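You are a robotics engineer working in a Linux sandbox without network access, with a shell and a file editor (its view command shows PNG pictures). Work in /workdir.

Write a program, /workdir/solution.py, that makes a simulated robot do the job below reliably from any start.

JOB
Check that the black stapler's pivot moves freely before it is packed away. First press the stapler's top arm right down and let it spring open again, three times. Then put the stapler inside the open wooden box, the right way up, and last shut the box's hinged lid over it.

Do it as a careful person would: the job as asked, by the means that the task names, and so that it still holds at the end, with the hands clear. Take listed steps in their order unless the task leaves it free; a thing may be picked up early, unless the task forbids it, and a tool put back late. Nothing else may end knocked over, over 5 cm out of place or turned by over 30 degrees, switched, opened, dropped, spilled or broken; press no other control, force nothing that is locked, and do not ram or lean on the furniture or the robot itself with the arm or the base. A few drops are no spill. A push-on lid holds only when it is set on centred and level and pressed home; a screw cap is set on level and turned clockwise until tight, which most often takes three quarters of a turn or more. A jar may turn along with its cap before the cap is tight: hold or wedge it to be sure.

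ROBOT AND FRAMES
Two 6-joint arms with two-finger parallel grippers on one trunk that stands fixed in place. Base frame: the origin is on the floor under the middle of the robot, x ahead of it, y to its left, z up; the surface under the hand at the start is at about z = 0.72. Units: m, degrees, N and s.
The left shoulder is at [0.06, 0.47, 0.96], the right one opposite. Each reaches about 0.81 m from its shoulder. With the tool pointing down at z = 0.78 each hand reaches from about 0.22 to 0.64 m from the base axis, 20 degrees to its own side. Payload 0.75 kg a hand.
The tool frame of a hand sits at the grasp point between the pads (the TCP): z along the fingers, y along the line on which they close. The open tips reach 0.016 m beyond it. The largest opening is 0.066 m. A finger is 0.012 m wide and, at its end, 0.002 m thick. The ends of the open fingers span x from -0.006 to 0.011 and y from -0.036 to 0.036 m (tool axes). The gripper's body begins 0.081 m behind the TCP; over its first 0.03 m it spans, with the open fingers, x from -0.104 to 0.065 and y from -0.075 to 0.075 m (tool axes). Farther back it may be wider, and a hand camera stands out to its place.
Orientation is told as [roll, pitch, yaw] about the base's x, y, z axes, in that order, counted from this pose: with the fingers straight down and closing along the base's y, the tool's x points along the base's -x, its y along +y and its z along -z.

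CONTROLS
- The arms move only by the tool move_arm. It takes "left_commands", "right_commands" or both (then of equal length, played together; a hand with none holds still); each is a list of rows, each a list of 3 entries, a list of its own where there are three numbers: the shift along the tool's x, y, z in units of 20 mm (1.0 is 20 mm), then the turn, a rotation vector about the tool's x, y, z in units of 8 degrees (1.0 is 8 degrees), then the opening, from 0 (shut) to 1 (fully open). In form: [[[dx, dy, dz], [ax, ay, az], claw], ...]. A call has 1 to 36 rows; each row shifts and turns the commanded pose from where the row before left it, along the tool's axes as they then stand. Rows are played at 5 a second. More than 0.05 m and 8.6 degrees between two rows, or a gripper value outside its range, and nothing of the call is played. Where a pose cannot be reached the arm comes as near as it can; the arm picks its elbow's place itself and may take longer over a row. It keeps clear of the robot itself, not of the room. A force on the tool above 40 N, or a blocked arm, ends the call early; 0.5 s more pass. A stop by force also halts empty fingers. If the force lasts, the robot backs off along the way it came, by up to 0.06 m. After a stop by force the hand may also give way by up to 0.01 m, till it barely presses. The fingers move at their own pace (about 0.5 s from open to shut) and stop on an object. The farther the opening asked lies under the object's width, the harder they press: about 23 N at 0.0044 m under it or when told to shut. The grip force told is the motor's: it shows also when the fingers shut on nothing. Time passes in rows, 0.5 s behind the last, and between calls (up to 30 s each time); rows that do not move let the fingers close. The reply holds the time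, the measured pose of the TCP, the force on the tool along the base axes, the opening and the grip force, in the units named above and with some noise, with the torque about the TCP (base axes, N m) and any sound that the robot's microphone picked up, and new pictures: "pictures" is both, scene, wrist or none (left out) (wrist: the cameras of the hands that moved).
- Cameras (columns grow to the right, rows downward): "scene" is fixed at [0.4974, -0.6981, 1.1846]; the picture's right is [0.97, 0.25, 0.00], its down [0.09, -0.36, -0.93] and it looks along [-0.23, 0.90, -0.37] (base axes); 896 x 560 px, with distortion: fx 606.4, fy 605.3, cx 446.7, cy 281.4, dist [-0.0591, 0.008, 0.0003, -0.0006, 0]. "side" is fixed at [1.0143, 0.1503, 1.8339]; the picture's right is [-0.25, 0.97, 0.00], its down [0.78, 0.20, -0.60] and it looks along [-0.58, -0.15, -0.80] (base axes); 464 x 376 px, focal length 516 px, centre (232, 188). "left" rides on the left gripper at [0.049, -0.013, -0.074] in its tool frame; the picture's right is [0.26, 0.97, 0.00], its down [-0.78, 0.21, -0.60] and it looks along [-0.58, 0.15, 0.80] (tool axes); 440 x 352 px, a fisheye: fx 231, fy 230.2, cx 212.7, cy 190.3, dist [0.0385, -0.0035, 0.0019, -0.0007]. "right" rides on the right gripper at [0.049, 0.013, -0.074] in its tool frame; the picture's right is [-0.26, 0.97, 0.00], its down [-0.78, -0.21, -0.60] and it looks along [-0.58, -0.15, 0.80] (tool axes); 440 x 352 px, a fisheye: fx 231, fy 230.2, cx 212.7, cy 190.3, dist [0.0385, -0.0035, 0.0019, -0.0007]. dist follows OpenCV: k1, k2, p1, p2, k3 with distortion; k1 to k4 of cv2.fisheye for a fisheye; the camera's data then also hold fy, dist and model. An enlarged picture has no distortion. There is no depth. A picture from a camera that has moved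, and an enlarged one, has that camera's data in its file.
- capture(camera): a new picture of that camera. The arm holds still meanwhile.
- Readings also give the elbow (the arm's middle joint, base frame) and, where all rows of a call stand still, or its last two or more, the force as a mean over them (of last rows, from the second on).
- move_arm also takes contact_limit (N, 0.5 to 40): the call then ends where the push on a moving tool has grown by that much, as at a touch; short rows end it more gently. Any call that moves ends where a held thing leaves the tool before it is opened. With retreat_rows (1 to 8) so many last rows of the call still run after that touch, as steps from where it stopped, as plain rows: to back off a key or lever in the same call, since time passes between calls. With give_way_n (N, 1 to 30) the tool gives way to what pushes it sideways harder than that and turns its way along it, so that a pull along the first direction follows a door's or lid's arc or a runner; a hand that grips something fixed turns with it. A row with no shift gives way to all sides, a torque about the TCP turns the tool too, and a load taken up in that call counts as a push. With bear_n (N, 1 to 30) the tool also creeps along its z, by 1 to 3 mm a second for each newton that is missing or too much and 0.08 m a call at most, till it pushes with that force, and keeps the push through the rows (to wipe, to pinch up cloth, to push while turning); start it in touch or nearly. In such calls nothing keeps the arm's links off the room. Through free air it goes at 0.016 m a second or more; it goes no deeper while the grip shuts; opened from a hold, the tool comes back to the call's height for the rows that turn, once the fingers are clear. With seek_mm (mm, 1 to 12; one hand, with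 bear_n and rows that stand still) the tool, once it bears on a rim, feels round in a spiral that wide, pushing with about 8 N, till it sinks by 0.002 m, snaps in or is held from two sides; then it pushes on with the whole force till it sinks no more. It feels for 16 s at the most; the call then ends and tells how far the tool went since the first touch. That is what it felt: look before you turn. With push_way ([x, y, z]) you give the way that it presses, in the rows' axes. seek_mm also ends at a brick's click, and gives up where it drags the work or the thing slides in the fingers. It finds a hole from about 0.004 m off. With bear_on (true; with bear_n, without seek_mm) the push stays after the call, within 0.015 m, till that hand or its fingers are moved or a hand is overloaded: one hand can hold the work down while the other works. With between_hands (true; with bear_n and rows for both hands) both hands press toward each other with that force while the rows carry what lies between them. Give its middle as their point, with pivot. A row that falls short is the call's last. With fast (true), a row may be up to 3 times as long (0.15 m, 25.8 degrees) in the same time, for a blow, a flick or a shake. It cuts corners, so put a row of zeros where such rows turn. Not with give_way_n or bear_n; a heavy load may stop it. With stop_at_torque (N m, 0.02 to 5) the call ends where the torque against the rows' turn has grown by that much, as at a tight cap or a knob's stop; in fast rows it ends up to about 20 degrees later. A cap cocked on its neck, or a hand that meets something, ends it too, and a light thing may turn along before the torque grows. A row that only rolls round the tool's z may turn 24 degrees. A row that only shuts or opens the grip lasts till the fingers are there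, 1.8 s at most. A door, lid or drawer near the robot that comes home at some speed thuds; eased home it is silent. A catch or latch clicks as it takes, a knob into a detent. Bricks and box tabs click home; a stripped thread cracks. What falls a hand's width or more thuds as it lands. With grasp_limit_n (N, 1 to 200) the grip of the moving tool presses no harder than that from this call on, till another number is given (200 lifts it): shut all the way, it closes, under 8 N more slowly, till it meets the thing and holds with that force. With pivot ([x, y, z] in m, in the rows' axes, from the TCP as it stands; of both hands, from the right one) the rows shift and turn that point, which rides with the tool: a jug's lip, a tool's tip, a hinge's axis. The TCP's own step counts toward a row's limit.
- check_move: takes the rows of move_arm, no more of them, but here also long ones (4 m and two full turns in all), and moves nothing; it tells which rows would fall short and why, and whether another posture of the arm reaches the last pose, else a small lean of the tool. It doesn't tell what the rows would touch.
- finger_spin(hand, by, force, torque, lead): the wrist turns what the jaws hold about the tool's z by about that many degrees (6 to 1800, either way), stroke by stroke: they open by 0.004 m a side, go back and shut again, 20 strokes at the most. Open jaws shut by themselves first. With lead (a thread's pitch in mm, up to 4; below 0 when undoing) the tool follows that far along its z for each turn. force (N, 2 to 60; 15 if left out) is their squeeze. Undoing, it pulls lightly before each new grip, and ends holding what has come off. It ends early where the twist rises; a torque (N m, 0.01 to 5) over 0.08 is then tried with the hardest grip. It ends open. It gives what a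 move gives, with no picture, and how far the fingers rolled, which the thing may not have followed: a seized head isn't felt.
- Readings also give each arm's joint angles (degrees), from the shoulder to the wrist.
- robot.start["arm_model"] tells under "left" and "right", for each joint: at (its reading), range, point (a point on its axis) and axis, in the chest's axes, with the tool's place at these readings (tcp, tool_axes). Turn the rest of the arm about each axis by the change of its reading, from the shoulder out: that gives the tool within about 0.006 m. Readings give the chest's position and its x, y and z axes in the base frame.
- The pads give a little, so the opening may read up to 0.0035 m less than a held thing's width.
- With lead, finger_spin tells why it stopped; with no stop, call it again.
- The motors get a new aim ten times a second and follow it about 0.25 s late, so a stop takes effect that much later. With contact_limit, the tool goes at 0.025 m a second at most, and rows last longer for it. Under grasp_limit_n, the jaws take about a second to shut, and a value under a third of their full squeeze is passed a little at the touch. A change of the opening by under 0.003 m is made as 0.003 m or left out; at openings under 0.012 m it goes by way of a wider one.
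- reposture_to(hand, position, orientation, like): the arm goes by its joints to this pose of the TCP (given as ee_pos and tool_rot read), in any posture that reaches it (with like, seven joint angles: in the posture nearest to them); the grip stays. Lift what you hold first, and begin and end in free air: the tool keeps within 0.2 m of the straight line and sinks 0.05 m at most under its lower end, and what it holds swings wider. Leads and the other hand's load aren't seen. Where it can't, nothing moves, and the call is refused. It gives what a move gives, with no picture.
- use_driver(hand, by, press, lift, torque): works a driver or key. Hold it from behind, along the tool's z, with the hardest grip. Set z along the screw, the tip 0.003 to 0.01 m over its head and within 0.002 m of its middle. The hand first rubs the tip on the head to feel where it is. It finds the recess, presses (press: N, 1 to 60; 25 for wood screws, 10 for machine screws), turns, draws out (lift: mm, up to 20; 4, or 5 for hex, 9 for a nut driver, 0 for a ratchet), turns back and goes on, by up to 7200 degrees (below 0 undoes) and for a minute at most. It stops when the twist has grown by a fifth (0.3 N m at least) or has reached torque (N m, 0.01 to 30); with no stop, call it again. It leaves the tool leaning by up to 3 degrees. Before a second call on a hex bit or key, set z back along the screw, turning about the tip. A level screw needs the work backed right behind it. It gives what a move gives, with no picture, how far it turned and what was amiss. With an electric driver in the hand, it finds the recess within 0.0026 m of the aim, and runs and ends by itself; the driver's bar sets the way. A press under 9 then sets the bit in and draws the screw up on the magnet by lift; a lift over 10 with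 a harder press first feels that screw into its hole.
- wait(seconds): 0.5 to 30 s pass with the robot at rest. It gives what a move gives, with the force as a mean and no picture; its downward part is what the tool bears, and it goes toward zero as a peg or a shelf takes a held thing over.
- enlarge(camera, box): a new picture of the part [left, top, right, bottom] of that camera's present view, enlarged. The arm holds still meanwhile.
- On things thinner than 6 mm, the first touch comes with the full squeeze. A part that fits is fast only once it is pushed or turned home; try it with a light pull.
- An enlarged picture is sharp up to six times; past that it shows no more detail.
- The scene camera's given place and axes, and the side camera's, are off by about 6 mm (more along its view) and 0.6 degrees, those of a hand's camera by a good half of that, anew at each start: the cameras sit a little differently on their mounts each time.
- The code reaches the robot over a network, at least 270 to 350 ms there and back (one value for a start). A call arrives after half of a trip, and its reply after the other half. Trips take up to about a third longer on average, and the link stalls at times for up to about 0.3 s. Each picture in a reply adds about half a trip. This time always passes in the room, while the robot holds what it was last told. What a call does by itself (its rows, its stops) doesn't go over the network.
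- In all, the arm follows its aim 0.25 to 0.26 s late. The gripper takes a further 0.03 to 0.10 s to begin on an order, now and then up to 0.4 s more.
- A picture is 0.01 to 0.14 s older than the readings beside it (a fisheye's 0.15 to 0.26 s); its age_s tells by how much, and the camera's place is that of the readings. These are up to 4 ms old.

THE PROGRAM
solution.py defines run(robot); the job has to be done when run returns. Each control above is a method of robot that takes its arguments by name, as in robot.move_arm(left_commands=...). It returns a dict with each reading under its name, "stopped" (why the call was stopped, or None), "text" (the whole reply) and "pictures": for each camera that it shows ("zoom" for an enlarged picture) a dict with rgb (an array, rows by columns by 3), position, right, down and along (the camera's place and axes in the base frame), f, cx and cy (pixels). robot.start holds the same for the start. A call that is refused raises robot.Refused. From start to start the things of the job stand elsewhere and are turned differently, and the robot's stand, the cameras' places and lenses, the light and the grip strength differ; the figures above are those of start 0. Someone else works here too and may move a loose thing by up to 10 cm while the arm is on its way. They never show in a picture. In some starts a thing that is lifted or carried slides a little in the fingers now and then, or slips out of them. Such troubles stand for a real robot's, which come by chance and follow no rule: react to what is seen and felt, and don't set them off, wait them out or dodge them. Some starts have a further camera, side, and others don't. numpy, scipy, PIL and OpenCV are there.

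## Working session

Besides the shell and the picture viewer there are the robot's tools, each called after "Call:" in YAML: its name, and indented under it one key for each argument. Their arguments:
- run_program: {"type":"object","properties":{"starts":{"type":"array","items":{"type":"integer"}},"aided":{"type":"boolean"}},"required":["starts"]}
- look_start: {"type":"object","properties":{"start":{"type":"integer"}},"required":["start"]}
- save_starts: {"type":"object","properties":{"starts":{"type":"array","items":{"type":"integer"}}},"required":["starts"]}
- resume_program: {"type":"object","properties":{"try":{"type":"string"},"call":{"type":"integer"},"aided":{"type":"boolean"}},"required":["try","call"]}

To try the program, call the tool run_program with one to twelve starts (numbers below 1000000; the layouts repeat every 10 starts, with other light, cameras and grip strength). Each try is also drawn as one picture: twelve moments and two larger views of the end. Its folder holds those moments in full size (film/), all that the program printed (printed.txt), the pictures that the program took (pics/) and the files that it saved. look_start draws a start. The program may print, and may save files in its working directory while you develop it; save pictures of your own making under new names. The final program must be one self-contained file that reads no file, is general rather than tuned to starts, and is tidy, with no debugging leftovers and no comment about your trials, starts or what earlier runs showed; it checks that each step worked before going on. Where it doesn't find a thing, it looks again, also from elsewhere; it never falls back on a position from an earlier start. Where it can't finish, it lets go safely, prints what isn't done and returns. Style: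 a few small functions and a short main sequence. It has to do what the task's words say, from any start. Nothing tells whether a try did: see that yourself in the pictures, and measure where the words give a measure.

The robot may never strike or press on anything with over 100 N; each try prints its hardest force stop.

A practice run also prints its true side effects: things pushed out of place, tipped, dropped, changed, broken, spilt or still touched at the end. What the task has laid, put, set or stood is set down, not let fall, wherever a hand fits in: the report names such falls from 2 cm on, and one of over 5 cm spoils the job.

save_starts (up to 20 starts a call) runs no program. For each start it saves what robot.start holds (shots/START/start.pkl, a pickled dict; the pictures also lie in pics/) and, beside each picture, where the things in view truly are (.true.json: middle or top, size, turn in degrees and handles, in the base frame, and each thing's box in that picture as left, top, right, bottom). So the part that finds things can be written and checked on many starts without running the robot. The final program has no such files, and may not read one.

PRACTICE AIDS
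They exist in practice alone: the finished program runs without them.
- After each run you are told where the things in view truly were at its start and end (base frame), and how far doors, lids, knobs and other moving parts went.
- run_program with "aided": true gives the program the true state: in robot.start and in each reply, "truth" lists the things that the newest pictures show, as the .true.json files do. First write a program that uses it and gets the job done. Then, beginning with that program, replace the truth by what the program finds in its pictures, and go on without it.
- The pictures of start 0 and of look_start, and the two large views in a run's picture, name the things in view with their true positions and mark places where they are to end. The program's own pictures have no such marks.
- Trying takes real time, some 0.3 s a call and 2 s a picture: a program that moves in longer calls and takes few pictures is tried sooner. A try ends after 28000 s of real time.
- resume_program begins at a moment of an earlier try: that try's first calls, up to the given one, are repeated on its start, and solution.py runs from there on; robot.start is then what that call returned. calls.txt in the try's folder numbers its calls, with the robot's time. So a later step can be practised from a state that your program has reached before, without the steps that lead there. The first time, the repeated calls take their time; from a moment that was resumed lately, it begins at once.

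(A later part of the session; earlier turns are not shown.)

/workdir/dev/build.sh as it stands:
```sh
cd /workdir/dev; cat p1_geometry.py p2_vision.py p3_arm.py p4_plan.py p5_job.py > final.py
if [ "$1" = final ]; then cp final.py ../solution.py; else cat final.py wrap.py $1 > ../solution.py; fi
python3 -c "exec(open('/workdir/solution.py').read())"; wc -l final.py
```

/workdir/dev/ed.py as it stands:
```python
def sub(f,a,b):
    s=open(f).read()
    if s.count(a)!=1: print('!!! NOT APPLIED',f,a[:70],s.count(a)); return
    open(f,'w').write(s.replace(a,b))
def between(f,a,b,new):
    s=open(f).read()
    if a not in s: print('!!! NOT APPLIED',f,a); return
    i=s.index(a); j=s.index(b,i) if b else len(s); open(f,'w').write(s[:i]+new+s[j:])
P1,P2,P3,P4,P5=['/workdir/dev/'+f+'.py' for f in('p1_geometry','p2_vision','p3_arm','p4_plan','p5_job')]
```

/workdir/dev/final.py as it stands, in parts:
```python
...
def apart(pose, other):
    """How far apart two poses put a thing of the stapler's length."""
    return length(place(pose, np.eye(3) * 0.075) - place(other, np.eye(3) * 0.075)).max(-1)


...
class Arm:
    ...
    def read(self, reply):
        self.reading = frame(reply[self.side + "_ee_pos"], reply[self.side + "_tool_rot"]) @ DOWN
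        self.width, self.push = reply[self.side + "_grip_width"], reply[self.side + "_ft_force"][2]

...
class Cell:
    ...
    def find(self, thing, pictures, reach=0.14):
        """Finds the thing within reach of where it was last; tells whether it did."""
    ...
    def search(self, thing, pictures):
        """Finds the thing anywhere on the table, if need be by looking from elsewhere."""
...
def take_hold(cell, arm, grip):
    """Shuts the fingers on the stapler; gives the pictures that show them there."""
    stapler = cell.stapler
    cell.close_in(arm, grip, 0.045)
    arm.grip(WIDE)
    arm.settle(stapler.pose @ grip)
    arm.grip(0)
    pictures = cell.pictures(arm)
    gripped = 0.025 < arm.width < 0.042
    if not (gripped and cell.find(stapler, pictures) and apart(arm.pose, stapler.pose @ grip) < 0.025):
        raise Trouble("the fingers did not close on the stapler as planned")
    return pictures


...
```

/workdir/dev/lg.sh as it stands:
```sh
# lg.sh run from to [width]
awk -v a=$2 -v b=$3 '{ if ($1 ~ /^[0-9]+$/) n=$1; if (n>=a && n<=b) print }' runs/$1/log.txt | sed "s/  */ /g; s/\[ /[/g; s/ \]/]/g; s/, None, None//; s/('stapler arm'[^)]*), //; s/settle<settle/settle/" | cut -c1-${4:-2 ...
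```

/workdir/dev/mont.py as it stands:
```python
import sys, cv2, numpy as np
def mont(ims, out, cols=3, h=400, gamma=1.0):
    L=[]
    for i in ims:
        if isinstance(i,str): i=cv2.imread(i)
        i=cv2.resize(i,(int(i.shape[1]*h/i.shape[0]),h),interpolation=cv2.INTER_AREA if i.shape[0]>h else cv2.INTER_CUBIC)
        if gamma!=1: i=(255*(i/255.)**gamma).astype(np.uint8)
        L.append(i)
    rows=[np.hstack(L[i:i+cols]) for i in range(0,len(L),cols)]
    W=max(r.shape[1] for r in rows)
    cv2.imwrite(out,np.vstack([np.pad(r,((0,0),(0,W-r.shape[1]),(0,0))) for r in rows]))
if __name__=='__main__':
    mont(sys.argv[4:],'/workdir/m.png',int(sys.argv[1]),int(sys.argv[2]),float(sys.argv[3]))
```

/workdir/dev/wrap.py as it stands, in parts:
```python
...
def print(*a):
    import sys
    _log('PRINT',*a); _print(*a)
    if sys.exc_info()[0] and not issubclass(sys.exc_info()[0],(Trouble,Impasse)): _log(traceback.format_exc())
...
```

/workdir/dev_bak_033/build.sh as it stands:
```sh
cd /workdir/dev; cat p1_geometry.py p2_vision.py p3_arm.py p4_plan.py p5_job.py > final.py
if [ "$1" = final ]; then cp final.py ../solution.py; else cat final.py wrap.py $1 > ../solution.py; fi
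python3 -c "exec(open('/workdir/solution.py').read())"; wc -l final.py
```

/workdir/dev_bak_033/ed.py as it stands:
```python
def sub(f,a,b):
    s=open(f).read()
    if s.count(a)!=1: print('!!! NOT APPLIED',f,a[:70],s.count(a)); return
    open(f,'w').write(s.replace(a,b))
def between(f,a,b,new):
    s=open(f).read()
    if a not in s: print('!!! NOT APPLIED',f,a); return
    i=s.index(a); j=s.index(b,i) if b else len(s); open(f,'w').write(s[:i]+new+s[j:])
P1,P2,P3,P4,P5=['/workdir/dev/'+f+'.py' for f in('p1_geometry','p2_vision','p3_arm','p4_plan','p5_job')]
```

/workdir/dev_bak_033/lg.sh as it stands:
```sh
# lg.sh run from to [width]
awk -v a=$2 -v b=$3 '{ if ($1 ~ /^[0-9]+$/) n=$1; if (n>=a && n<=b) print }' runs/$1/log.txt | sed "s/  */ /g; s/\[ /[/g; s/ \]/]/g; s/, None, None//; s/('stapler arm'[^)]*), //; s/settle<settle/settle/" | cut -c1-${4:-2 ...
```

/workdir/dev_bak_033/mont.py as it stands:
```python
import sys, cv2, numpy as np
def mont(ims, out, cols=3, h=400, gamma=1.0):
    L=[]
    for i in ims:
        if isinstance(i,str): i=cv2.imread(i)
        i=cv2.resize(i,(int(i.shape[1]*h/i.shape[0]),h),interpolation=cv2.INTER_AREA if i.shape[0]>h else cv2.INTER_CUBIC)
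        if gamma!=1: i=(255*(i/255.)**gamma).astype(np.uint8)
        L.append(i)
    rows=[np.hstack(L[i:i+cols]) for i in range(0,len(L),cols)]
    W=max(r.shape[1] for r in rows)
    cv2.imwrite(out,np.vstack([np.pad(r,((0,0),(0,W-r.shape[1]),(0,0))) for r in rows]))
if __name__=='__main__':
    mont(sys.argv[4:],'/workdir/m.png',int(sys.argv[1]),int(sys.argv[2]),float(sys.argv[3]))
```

```bash
cd /workdir; export OMP_NUM_THREADS=1; python3 - <<'E'
import sys,pickle; sys.path.insert(0,'dev')
from mont import mont
import cv2
P,PL=pickle.load(open('runs/041_start13122/log.pkl','rb'))
ims=[]
for n,r in P:
    if n in (103,104,105,134,135,136):
        for c,d in r['pictures'].items():
            im=cv2.cvtColor(d['rgb'],cv2.COLOR_RGB2BGR)
            if c=='scene': im=im[150:520,330:760]
            ims.append(im)
mont(ims,'m.png',3,380,0.6)
E
```

```text
(no output)
```

View /workdir/m.png

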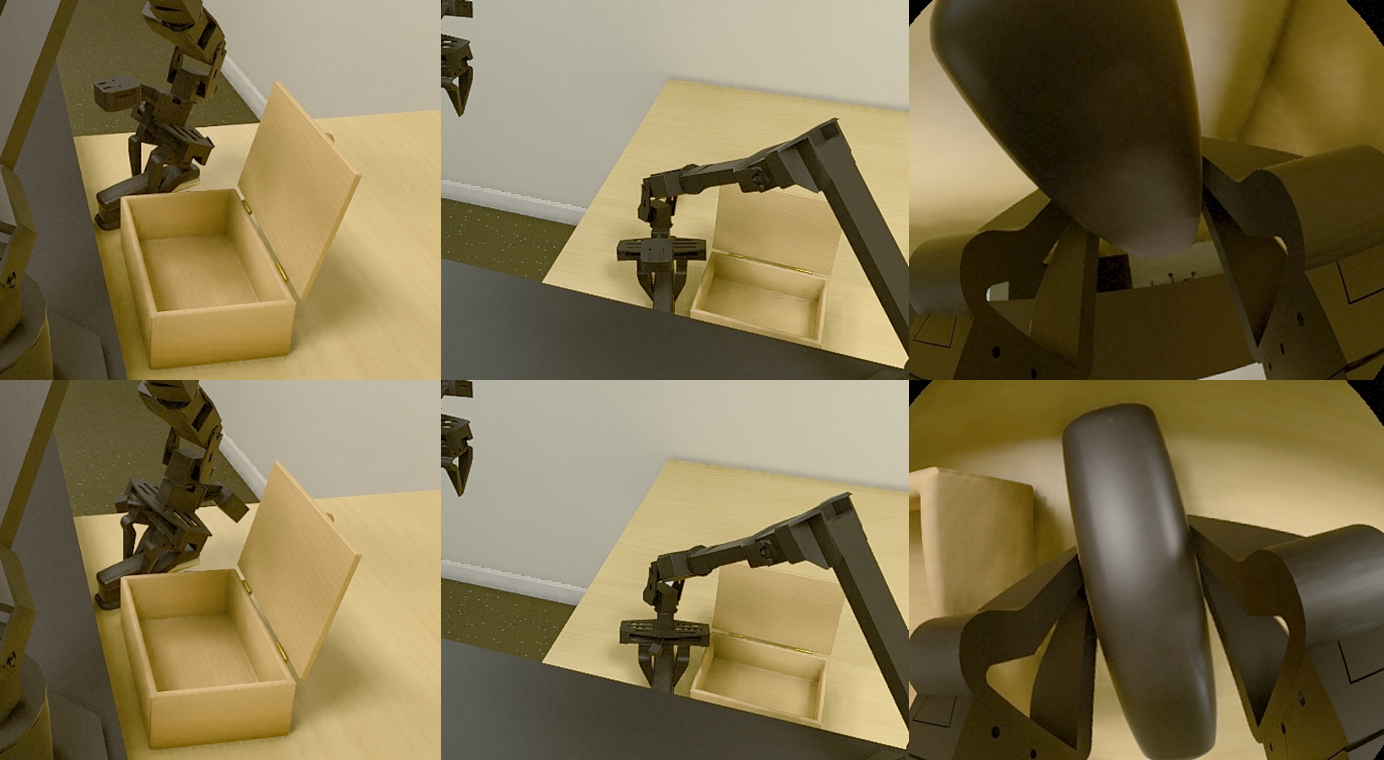

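```bash
cd /workdir; sh dev/lg.sh 041_start13122 141 180 200 | grep "SEE\|feel\|release" ; python3 - <<'E'
exec(open('dev/ed.py').read())
sub(P5,"""    gripped = 0.025 < arm.width < 0.042
    if not (gripped and cell.find(stapler, pictures) and apart(arm.pose, stapler.pose @ grip) < 0.025):
""","""    cell.find(stapler, pictures)  # if the hand hides it, the width between the fingers has to tell
    if not (0.025 < arm.width < 0.042 and apart(arm.pose, stapler.pose @ grip) < 0.025):
""")
import glob,re,numpy as np
rows=[]
for f in sorted(glob.glob('runs/02[6-9]*/log.txt')+glob.glob('runs/0[34]*/log.txt')):
    m=[]
    for l in open(f):
        if ' SEE ' in l:
            g=re.search(r'\] \[([^\[\]]*)\]\s*$',l)
            if g and len(g.group(1).split())==7: m.append([float(x) for x in g.group(1).split()])
    if m: rows.append((np.linalg.norm(np.array(m)[:,:3],axis=1).max().round(1),f.split('/')[1]))
print(sorted(rows)[::-1][:10], np.median([r[0] for r in rows]))
E
```

```text
144 SEE box [0.2875 -0.2664 0.72 0. -0. 177.6] [0.72 0.72 0.53] [204 168 59] ev 167 others [] [9.4 -0. -3.4 4. -6.8 -1.1 -7.7]
144 SEE stapler [0.279 -0.2574 0.8127 -2.6 3.6 -99.5] [0.46 0.46 0.71] [34 63 74] ev 42 others [(42, 0), (41, 0), (3, 60), (1, 60), (-6, 37), (-9, 61)] [9.4 -0.3 -3.6 3.6 -7.8 -1.2 -7.2]
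148 SEE box [0.2898 -0.2563 0.72 0. -0. 177.7] [0.76 0.69 0.2] [191 154 41] ev 141 others [] [9.4 -0.3 -3.6 3.6 -7.8 -1.2 -7.2]
148 SEE stapler [0.2918 -0.2588 0.8187 0.1 1.5 -77.] [0.57 0.57 0.77] [36 58 73] ev 55 others [(55, 1), (55, 1), (55, 1), (55, 1), (54, 1), (-1, 52)] [7. -2.5 -3.8 -2.6 -9.1 -2.4 -4.2]
155 t=257 r feel<put_down at [0.2959 -0.2695 0.7806] lag [2.1 2.5 2.8 0.2 -0.5 0.1] F [2.1, 3.8, 4.3] w 0.032 span 0.349 
156 t=258 r feel<put_down at [0.2957 -0.27 0.7771] lag [1.9 2.1 2.8 0.1 -0.4 0.1] F [1.2, 2.8, 4.1] w 0.032 span 0.348 
157 t=259 r feel<put_down at [0.2954 -0.2696 0.7737] lag [1.6 2.5 2.9 0.2 -0.4 0.1] F [2.1, 3.3, 4.1] w 0.032 span 0.348 
158 t=260 r feel<put_down at [0.2953 -0.2699 0.77] lag [1.5 2.3 2.7 0.3 -0.4 0.1] F [1.2, 2.8, 4.0] w 0.032 span 0.348 
159 t=261 r feel<put_down at [0.295 -0.2702 0.7668] lag [1.3 1.9 3. 0.2 -0.5 0.1] F [2.1, 3.4, 4.4] w 0.032 span 0.348 
160 t=262 r feel<put_down at [0.2947 -0.2706 0.764] lag [1. 1.6 3.7 0.2 -0.5 -0.1] F [-2.6, -0.1, 7.5] w 0.032 span 0.347 
161 t=263 r feel<put_down at [0.2946 -0.2699 0.7626] lag [0.9 2.3 5.8 0.4 -0.5 -0.] F [-4.9, -1.6, 14.9] w 0.032 span 0.347 
162 t=264 r grip<release at [0.2941 -0.2714 0.7591] lag [0.4 0.7 2.3 -0. -0.3 -0.1] F [-2.4, -2.6, 5.2] w 0.045 span 0.348 
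163 t=267 r lift<release at [0.2912 -0.2763 0.8556] lag [-3.1 -3.8 -9.6 -1.5 0.9 -0.2] F [-0.2, -1.3, -9.9] w 0.045 span 0.356 
164 t=269 r grip<release at [0.2905 -0.2766 0.8565] lag [-3.8 -4. -8.7 -1.4 1. -0.3] F [-0.7, -0.7, -9.2] w 0.0659 span 0.356 
167 SEE box [0.2875 -0.2594 0.72 0. 0. 177.8] [0.76 0.72 0.39] [200 165 134] ev 171 others [] [7. -2.5 -3.8 -2.6 -9.1 -2.4 -4.2]
167 SEE stapler [0.2872 -0.2566 0.7265 0. 0. -75.1] [0.55 0.63 0.62] [60 59 122] ev 73 others [] [4.8 -1.2 -4.5 -1.2 -8.5 -2.1 -4.6]
171 SEE box [0.2899 -0.2619 0.72 0. -0. 177.7] [0.77 0.73 0.68] [246 241 119] ev 260 others [] [5.9 0.8 -2.9 -0.5 -7.3 -1.7 -9.2]
179 SEE box [0.296 -0.2638 0.72 0. 0. 177.4] [0.82 0.61] [98 166] ev 97 others [(-31, 14)]
[(np.float64(12.8), '035_start142'), (np.float64(12.5), '030_start122'), (np.float64(12.1), '032_start112'), (np.float64(11.9), '041_start13122'), (np.float64(10.0), '027_start102'), (np.float64(9.4), '029_start112'), (np.float64(8.8), '034_start135'), (np.float64(8.5), '032_start132'), (np.float64(7.6), '033_start128'), (np.float64(7.3), '029_start115')] 5.3
```

```bash
cd /workdir; sh dev/build.sh final; awk 'length>120{print FNR": "length}' solution.py; diff dev/final_v040.py solution.py; md5sum solution.py
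```

```text
1252 final.py
1081,1082c1081,1082
<     gripped = 0.025 < arm.width < 0.042
<     if not (gripped and cell.find(stapler, pictures) and apart(arm.pose, stapler.pose @ grip) < 0.025):
---
>     cell.find(stapler, pictures)  # if the hand hides it, the width between the fingers has to tell
>     if not (0.025 < arm.width < 0.042 and apart(arm.pose, stapler.pose @ grip) < 0.025):
064689d9445ea5bcebf1d25eb1224b2a  solution.py
```

Call:
run_program:
  starts: [20132,21140,22151,23163,24174,25185]

```text
start 20132: the program ran to its end; ended at 276 s after 183 calls; force stops 0; side effects: none; picture: runs/042_start20132/film.png
truly, at the start (base frame, m): stapler arm middle [0.274, -0.085, 0.761], turned to -0.0 degrees (shut 0.0, open 9.0); stapler middle [0.275, -0.085, 0.736], turned -166.0 degrees; block box top [0.291, -0.251, 0.726], turned 178.0 degrees; block box lid middle [0.383, -0.254, 0.858], turned to 104.0 degrees (shut 0.0, open 104.0); block box middle [0.291, -0.251, 0.754], turned 178.0 degrees; eraser middle [0.55, -0.018, 0.726], turned -180.0 degrees; USB cable middle [0.16, -0.59, 0.722]
truly, at the end (base frame, m): stapler arm middle [0.294, -0.246, 0.767], turned to -0.0 degrees (shut 0.0, open 9.0); stapler middle [0.294, -0.245, 0.742], turned -74.0 degrees; block box top [0.291, -0.251, 0.726], turned 178.0 degrees; block box lid middle [0.289, -0.251, 0.792], turned to -0.0 degrees (shut 0.0, open 104.0); block box middle [0.291, -0.251, 0.754], turned 178.0 degrees
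truly, parts that move: stapler arm turns from 0 (shut) to 9 (open) degrees: -0 at the start, -0 to 9 on the way, -0 at the end; block box lid turns from 0 (shut) to 104 (open) degrees: 104 at the start, -0 to 104 on the way, -0 at the end

start 21140: the program ran to its end; ended at 255 s after 153 calls; force stops 0; side effects: none; picture: runs/042_start21140/film.png
truly, at the start (base frame, m): stapler arm middle [0.323, 0.076, 0.761], turned to -0.0 degrees (shut 0.0, open 9.0); stapler middle [0.322, 0.076, 0.736], turned 26.0 degrees; block box top [0.52, -0.011, 0.726], turned -67.0 degrees; block box lid middle [0.485, 0.073, 0.858], turned to 104.0 degrees (shut 0.0, open 104.0); eraser middle [0.432, 0.291, 0.726], turned -135.0 degrees; block box middle [0.52, -0.011, 0.754], turned -67.0 degrees; USB cable connector middle [0.487, -0.336, 0.723], turned -135.0 degrees; USB cable connector middle [0.563, -0.329, 0.723], turned 45.0 degrees; USB cable middle [0.566, -0.339, 0.722]
truly, at the end (base frame, m): stapler arm middle [0.521, -0.017, 0.767], turned to -0.0 degrees (shut 0.0, open 9.0); stapler middle [0.52, -0.018, 0.742], turned 40.0 degrees; block box lid middle [0.521, -0.013, 0.792], turned to -0.0 degrees (shut 0.0, open 104.0); eraser middle [0.432, 0.291, 0.726], turned -135.0 degrees; USB cable connector middle [0.487, -0.336, 0.723], turned -135.0 degrees; USB cable connector middle [0.563, -0.329, 0.723], turned 45.0 degrees; USB cable middle [0.566, -0.339, 0.722]
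truly, parts that move: stapler arm turns from 0 (shut) to 9 (open) degrees: -0 at the start, -0 to 9 on the way, -0 at the end; block box lid turns from 0 (shut) to 104 (open) degrees: 104 at the start, -0 to 104 on the way, -0 at the end

start 22151: the program ran to its end; ended at 240 s after 144 calls; force stops 0; side effects: none; picture: runs/042_start22151/film.png
truly, at the start (base frame, m): stapler arm middle [0.288, 0.262, 0.761], turned to -0.0 degrees (shut 0.0, open 9.0); stapler middle [0.286, 0.261, 0.736], turned 29.0 degrees; block box top [0.489, 0.098, 0.726], turned 178.0 degrees; block box lid middle [0.581, 0.095, 0.858], turned to 104.0 degrees (shut 0.0, open 104.0); block box middle [0.489, 0.098, 0.754], turned 178.0 degrees; USB cable connector middle [0.452, -0.301, 0.723], turned -135.0 degrees; USB cable connector middle [0.528, -0.293, 0.723], turned 45.0 degrees; USB cable middle [0.53, -0.304, 0.722]
truly, at the end (base frame, m): stapler arm middle [0.479, 0.101, 0.767], turned to -0.0 degrees (shut 0.0, open 9.0); stapler middle [0.479, 0.1, 0.742], turned 85.0 degrees; block box top [0.489, 0.098, 0.726], turned 178.0 degrees; block box lid middle [0.487, 0.098, 0.792], turned to -0.0 degrees (shut 0.0, open 104.0); eraser middle [0.352, 0.426, 0.726], turned -135.0 degrees; USB cable connector middle [0.452, -0.301, 0.723], turned -135.0 degrees; block box middle [0.489, 0.098, 0.754], turned 178.0 degrees; USB cable connector middle [0.528, -0.293, 0.723], turned 45.0 degrees; USB cable middle [0.53, -0.304, 0.722]
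truly, parts that move: stapler arm turns from 0 (shut) to 9 (open) degrees: -0 at the start, -0 to 9 on the way, -0 at the end; block box lid turns from 0 (shut) to 104 (open) degrees: 104 at the start, -0 to 104 on the way, -0 at the end

start 23163: the program ran to its end; ended at 238 s after 159 calls; force stops 0; side effects: none; picture: runs/042_start23163/film.png
truly, at the start (base frame, m): stapler arm middle [0.29, 0.184, 0.761], turned to -0.0 degrees (shut 0.0, open 9.0); stapler middle [0.289, 0.183, 0.736], turned 32.0 degrees; block box top [0.601, 0.086, 0.726], turned -104.0 degrees; block box lid middle [0.623, 0.176, 0.858], turned to 104.0 degrees (shut 0.0, open 104.0)
truly, at the end (base frame, m): stapler arm middle [0.602, 0.089, 0.767], turned to -0.0 degrees (shut 0.0, open 9.0); stapler middle [0.603, 0.089, 0.742], turned 174.0 degrees; block box top [0.601, 0.086, 0.726], turned -104.0 degrees; block box lid middle [0.601, 0.084, 0.792], turned to -0.0 degrees (shut 0.0, open 104.0); USB cable connector middle [0.452, -0.301, 0.723], turned -135.0 degrees; eraser middle [0.448, 0.378, 0.726], turned -135.0 degrees; USB cable connector middle [0.528, -0.293, 0.723], turned 45.0 degrees; USB cable middle [0.53, -0.304, 0.722]
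truly, parts that move: stapler arm turns from 0 (shut) to 9 (open) degrees: -0 at the start, -0 to 9 on the way, -0 at the end; block box lid turns from 0 (shut) to 104 (open) degrees: 104 at the start, -0 to 104 on the way, -0 at the end
test_pivot: the stapler is not where it was

start 24174: the program ran to its end; ended at 238 s after 144 calls; force stops 0; side effects: none; picture: runs/042_start24174/film.png
truly, at the start (base frame, m): stapler arm middle [0.246, 0.247, 0.761], turned to -0.0 degrees (shut 0.0, open 9.0); stapler middle [0.247, 0.248, 0.736], turned -147.0 degrees; block box top [0.468, 0.04, 0.726], turned -109.0 degrees; block box lid middle [0.498, 0.127, 0.858], turned to 104.0 degrees (shut 0.0, open 104.0); block box middle [0.468, 0.04, 0.754], turned -109.0 degrees; USB cable connector middle [0.452, -0.301, 0.723], turned -135.0 degrees; USB cable connector middle [0.528, -0.293, 0.723], turned 45.0 degrees; eraser middle [0.447, 0.376, 0.726], turned -135.0 degrees; USB cable middle [0.53, -0.304, 0.722]
truly, at the end (base frame, m): stapler arm middle [0.467, 0.036, 0.767], turned to -0.0 degrees (shut 0.0, open 9.0); stapler middle [0.466, 0.036, 0.742], turned -2.0 degrees; block box top [0.468, 0.04, 0.726], turned -109.0 degrees; block box lid middle [0.467, 0.038, 0.792], turned to -0.0 degrees (shut 0.0, open 104.0); eraser middle [0.447, 0.376, 0.726], turned -135.0 degrees; USB cable connector middle [0.452, -0.301, 0.723], turned -135.0 degrees; USB cable connector middle [0.528, -0.293, 0.723], turned 45.0 degrees; USB cable middle [0.53, -0.304, 0.722]; block box middle [0.468, 0.04, 0.754], turned -109.0 degrees
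truly, parts that move: stapler arm turns from 0 (shut) to 9 (open) degrees: -0 at the start, -0 to 9 on the way, -0 at the end; block box lid turns from 0 (shut) to 104 (open) degrees: 104 at the start, -0 to 104 on the way, -0 at the end

start 25185: the program ran to its end; ended at 258 s after 177 calls; force stops 0; side effects: none; picture: runs/042_start25185/film.png
truly, at the start (base frame, m): stapler arm middle [0.316, 0.185, 0.761], turned to -0.0 degrees (shut 0.0, open 9.0); stapler middle [0.317, 0.186, 0.736], turned -136.0 degrees; block box top [0.482, -0.061, 0.726], turned -117.0 degrees; block box lid middle [0.524, 0.021, 0.858], turned to 104.0 degrees (shut 0.0, open 104.0); eraser middle [0.441, 0.229, 0.726], turned -135.0 degrees; block box middle [0.482, -0.061, 0.754], turned -117.0 degrees
truly, at the end (base frame, m): stapler arm middle [0.466, -0.062, 0.767], turned to -0.0 degrees (shut 0.0, open 9.0); stapler middle [0.468, -0.063, 0.742], turned 139.0 degrees; block box top [0.482, -0.061, 0.726], turned -117.0 degrees; block box lid middle [0.481, -0.062, 0.792], turned to -0.0 degrees (shut 0.0, open 104.0); eraser middle [0.441, 0.229, 0.726], turned -135.0 degrees
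truly, parts that move: stapler arm turns from 0 (shut) to 9 (open) degrees: -0 at the start, -0 to 9 on the way, -0 at the end; block box lid turns from 0 (shut) to 104 (open) degrees: 104 at the start, -0 to 104 on the way, -0 at the end
test_pivot: the stapler is not where it was
```

Call:
run_program:
  starts: [26196,27207,28218,29229,30232,31246]

```text
start 26196: the program ran to its end; ended at 240 s after 148 calls; force stops 0; side effects: none; picture: runs/043_start26196/film.png
truly, at the start (base frame, m): stapler arm middle [0.362, 0.127, 0.761], turned to -0.0 degrees (shut 0.0, open 9.0); stapler middle [0.362, 0.129, 0.736], turned -96.0 degrees; block box top [0.561, -0.072, 0.726], turned -57.0 degrees; block box lid middle [0.511, 0.005, 0.858], turned to 104.0 degrees (shut 0.0, open 104.0); eraser middle [0.522, 0.327, 0.726], turned -135.0 degrees; block box middle [0.561, -0.072, 0.754], turned -57.0 degrees
truly, at the end (base frame, m): stapler arm middle [0.564, -0.074, 0.767], turned to -0.0 degrees (shut 0.0, open 9.0); block box lid middle [0.562, -0.074, 0.792], turned to -0.0 degrees (shut 0.0, open 104.0); eraser middle [0.522, 0.327, 0.726], turned -135.0 degrees
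truly, parts that move: stapler arm turns from 0 (shut) to 9 (open) degrees: -0 at the start, -0 to 9 on the way, -0 at the end; block box lid turns from 0 (shut) to 104 (open) degrees: 104 at the start, -0 to 104 on the way, -0 at the end

start 27207: the program ran to its end; ended at 231 s after 149 calls; force stops 0; side effects: none; picture: runs/043_start27207/film.png
truly, at the start (base frame, m): stapler arm middle [0.367, 0.123, 0.761], turned to -0.0 degrees (shut 0.0, open 9.0); stapler middle [0.368, 0.124, 0.736], turned -148.0 degrees; block box top [0.438, -0.034, 0.726], turned -139.0 degrees; block box lid middle [0.507, 0.027, 0.858], turned to 104.0 degrees (shut 0.0, open 104.0); eraser middle [0.363, 0.293, 0.726], turned -135.0 degrees; block box middle [0.438, -0.034, 0.754], turned -139.0 degrees; USB cable connector middle [0.452, -0.301, 0.723], turned -135.0 degrees
truly, at the end (base frame, m): stapler arm middle [0.437, -0.034, 0.767], turned to -0.0 degrees (shut 0.0, open 9.0); stapler middle [0.438, -0.035, 0.742], turned 132.0 degrees; block box top [0.438, -0.034, 0.726], turned -139.0 degrees; block box lid middle [0.437, -0.035, 0.792], turned to -0.0 degrees (shut 0.0, open 104.0); eraser middle [0.363, 0.293, 0.726], turned -135.0 degrees; USB cable connector middle [0.452, -0.301, 0.723], turned -135.0 degrees
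truly, parts that move: stapler arm turns from 0 (shut) to 9 (open) degrees: -0 at the start, -0 to 9 on the way, -0 at the end; block box lid turns from 0 (shut) to 104 (open) degrees: 104 at the start, -0 to 104 on the way, -0 at the end

start 28218: the program ran to its end; ended at 248 s after 152 calls; force stops 0; side effects: none; picture: runs/043_start28218/film.png
truly, at the start (base frame, m): stapler arm middle [0.298, 0.153, 0.761], turned to -0.0 degrees (shut 0.0, open 9.0); stapler middle [0.299, 0.153, 0.736], turned -174.0 degrees; block box top [0.478, 0.007, 0.726], turned -158.0 degrees; block box lid middle [0.563, 0.041, 0.858], turned to 104.0 degrees (shut 0.0, open 104.0); block box middle [0.478, 0.007, 0.754], turned -158.0 degrees; eraser middle [0.444, 0.404, 0.726], turned -135.0 degrees; USB cable connector middle [0.523, -0.301, 0.723], turned -135.0 degrees; USB cable connector middle [0.598, -0.293, 0.723], turned 45.0 degrees; USB cable middle [0.601, -0.304, 0.722]
truly, at the end (base frame, m): stapler arm middle [0.468, 0.007, 0.767], turned to -0.0 degrees (shut 0.0, open 9.0); stapler middle [0.467, 0.008, 0.742], turned -61.0 degrees; block box top [0.478, 0.007, 0.726], turned -158.0 degrees; block box lid middle [0.476, 0.006, 0.792], turned to -0.0 degrees (shut 0.0, open 104.0); eraser middle [0.444, 0.404, 0.726], turned -135.0 degrees; USB cable connector middle [0.523, -0.301, 0.723], turned -135.0 degrees
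truly, parts that move: stapler arm turns from 0 (shut) to 9 (open) degrees: -0 at the start, -0 to 9 on the way, -0 at the end; block box lid turns from 0 (shut) to 104 (open) degrees: 104 at the start, -0 to 104 on the way, -0 at the end

start 29229: the program ran to its end; ended at 309 s after 188 calls; force stops 0; side effects: none; picture: runs/043_start29229/film.png
truly, at the start (base frame, m): stapler arm middle [0.328, 0.13, 0.761], turned to -0.0 degrees (shut 0.0, open 9.0); stapler middle [0.327, 0.13, 0.736], turned -2.0 degrees; block box top [0.467, -0.015, 0.726], turned -116.0 degrees; block box lid middle [0.508, 0.067, 0.858], turned to 104.0 degrees (shut 0.0, open 104.0); block box middle [0.467, -0.015, 0.754], turned -116.0 degrees
truly, at the end (base frame, m): stapler arm middle [0.464, -0.011, 0.767], turned to -0.0 degrees (shut 0.0, open 9.0); stapler middle [0.465, -0.011, 0.742], turned 162.0 degrees; block box top [0.467, -0.015, 0.726], turned -116.0 degrees; block box lid middle [0.467, -0.017, 0.792], turned to -0.0 degrees (shut 0.0, open 104.0); eraser middle [0.453, 0.312, 0.726], turned -135.0 degrees; USB cable connector middle [0.523, -0.301, 0.723], turned -135.0 degrees; USB cable connector middle [0.598, -0.293, 0.723], turned 45.0 degrees; block box middle [0.467, -0.015, 0.754], turned -116.0 degrees; USB cable middle [0.601, -0.304, 0.722]
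truly, parts that move: stapler arm turns from 0 (shut) to 9 (open) degrees: -0 at the start, -0 to 9 on the way, -0 at the end; block box lid turns from 0 (shut) to 104 (open) degrees: 104 at the start, -0 to 104 on the way, -0 at the end

start 30232: the program ran to its end; ended at 275 s after 160 calls; force stops 0; side effects: none; picture: runs/043_start30232/film.png
truly, at the start (base frame, m): stapler arm middle [0.274, -0.085, 0.761], turned to -0.0 degrees (shut 0.0, open 9.0); stapler middle [0.275, -0.085, 0.736], turned -166.0 degrees; block box top [0.291, -0.251, 0.726], turned 178.0 degrees; block box lid middle [0.383, -0.254, 0.858], turned to 104.0 degrees (shut 0.0, open 104.0); block box middle [0.291, -0.251, 0.754], turned 178.0 degrees; eraser middle [0.55, -0.018, 0.726], turned 180.0 degrees; USB cable connector middle [0.165, -0.58, 0.723], turned 0.0 degrees; USB cable middle [0.16, -0.59, 0.722]; ream of paper middle [0.47, -0.68, 0.746], turned 170.0 degrees
truly, at the end (base frame, m): stapler arm middle [0.278, -0.253, 0.767], turned to -0.0 degrees (shut 0.0, open 9.0); stapler middle [0.278, -0.252, 0.742], turned -83.0 degrees; block box top [0.291, -0.251, 0.726], turned 178.0 degrees; block box lid middle [0.289, -0.251, 0.792], turned to -0.0 degrees (shut 0.0, open 104.0); block box middle [0.291, -0.251, 0.754], turned 178.0 degrees; USB cable connector middle [0.165, -0.58, 0.723], turned 0.0 degrees
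truly, parts that move: stapler arm turns from 0 (shut) to 9 (open) degrees: -0 at the start, -0 to 9 on the way, -0 at the end; block box lid turns from 0 (shut) to 104 (open) degrees: 104 at the start, -0 to 104 on the way, -0 at the end
pack_stapler: the box is not where it was
pack_stapler: the box is not where it was

start 31246: the program ran to its end; ended at 244 s after 148 calls; force stops 0; side effects: none; picture: runs/043_start31246/film.png
truly, at the start (base frame, m): stapler arm middle [0.362, 0.127, 0.761], turned to -0.0 degrees (shut 0.0, open 9.0); stapler middle [0.362, 0.129, 0.736], turned -96.0 degrees; block box top [0.561, -0.072, 0.726], turned -57.0 degrees; block box lid middle [0.511, 0.005, 0.858], turned to 104.0 degrees (shut 0.0, open 104.0); block box middle [0.561, -0.072, 0.754], turned -57.0 degrees; eraser middle [0.522, 0.327, 0.726], turned -135.0 degrees
truly, at the end (base frame, m): stapler arm middle [0.563, -0.075, 0.767], turned to -0.0 degrees (shut 0.0, open 9.0); stapler middle [0.564, -0.074, 0.742], turned -138.0 degrees; block box lid middle [0.562, -0.074, 0.792], turned to -0.0 degrees (shut 0.0, open 104.0); eraser middle [0.522, 0.327, 0.726], turned -135.0 degrees
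truly, parts that move: stapler arm turns from 0 (shut) to 9 (open) degrees: -0 at the start, -0 to 9 on the way, -0 at the end; block box lid turns from 0 (shut) to 104 (open) degrees: 104 at the start, -0 to 104 on the way, -0 at the end
```

```bash
cd /workdir && md5sum solution.py && wc -l solution.py && python3 -c "import ast;ast.parse(open('solution.py').read());print('ok')" && ls runs | tail -14 && for d in runs/042_* runs/043_*; do echo "== $d"; cat $d/printed.txt; done; ls runs/043_start30232; grep -n "open(\|imread\|pickle\|truth" solution.py
```

```text
064689d9445ea5bcebf1d25eb1224b2a  solution.py
1252 solution.py
ok
040_start9087
041_start13122
042_start20132
042_start21140
042_start22151
042_start23163
042_start24174
042_start25185
043_start26196
043_start27207
043_start28218
043_start29229
043_start30232
043_start31246
== runs/042_start20132
== runs/042_start21140
== runs/042_start22151
== runs/042_start23163
test_pivot: the stapler is not where it was
== runs/042_start24174
== runs/042_start25185
test_pivot: the stapler is not where it was
== runs/043_start26196
== runs/043_start27207
== runs/043_start28218
== runs/043_start29229
== runs/043_start30232
pack_stapler: the box is not where it was
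pack_stapler: the box is not where it was
== runs/043_start31246
calls.txt
film
film.png
pics
printed.txt
solution.py
```

View /workdir/runs/043_start30232/film.png

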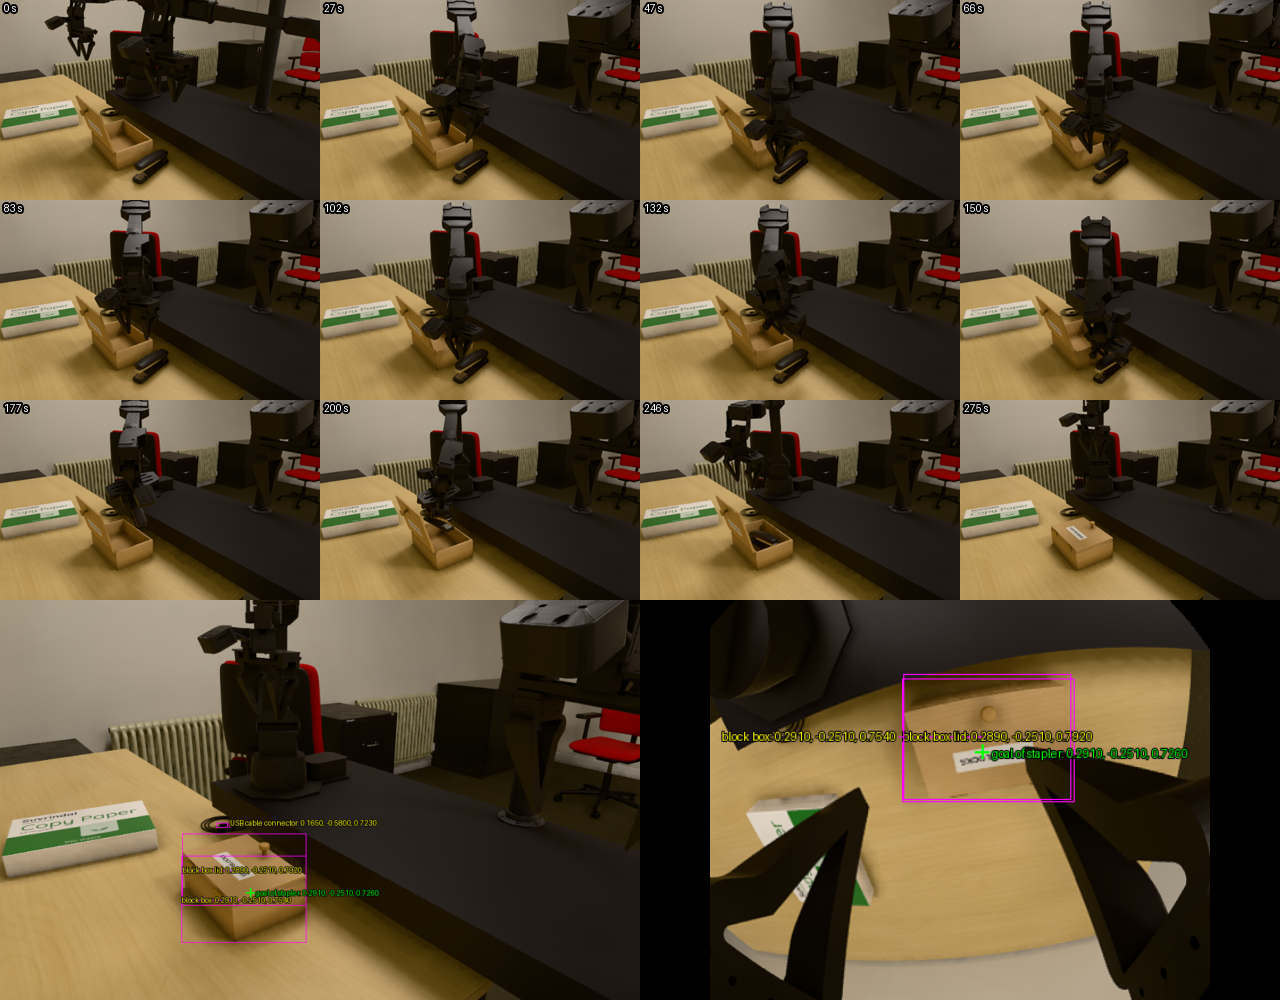

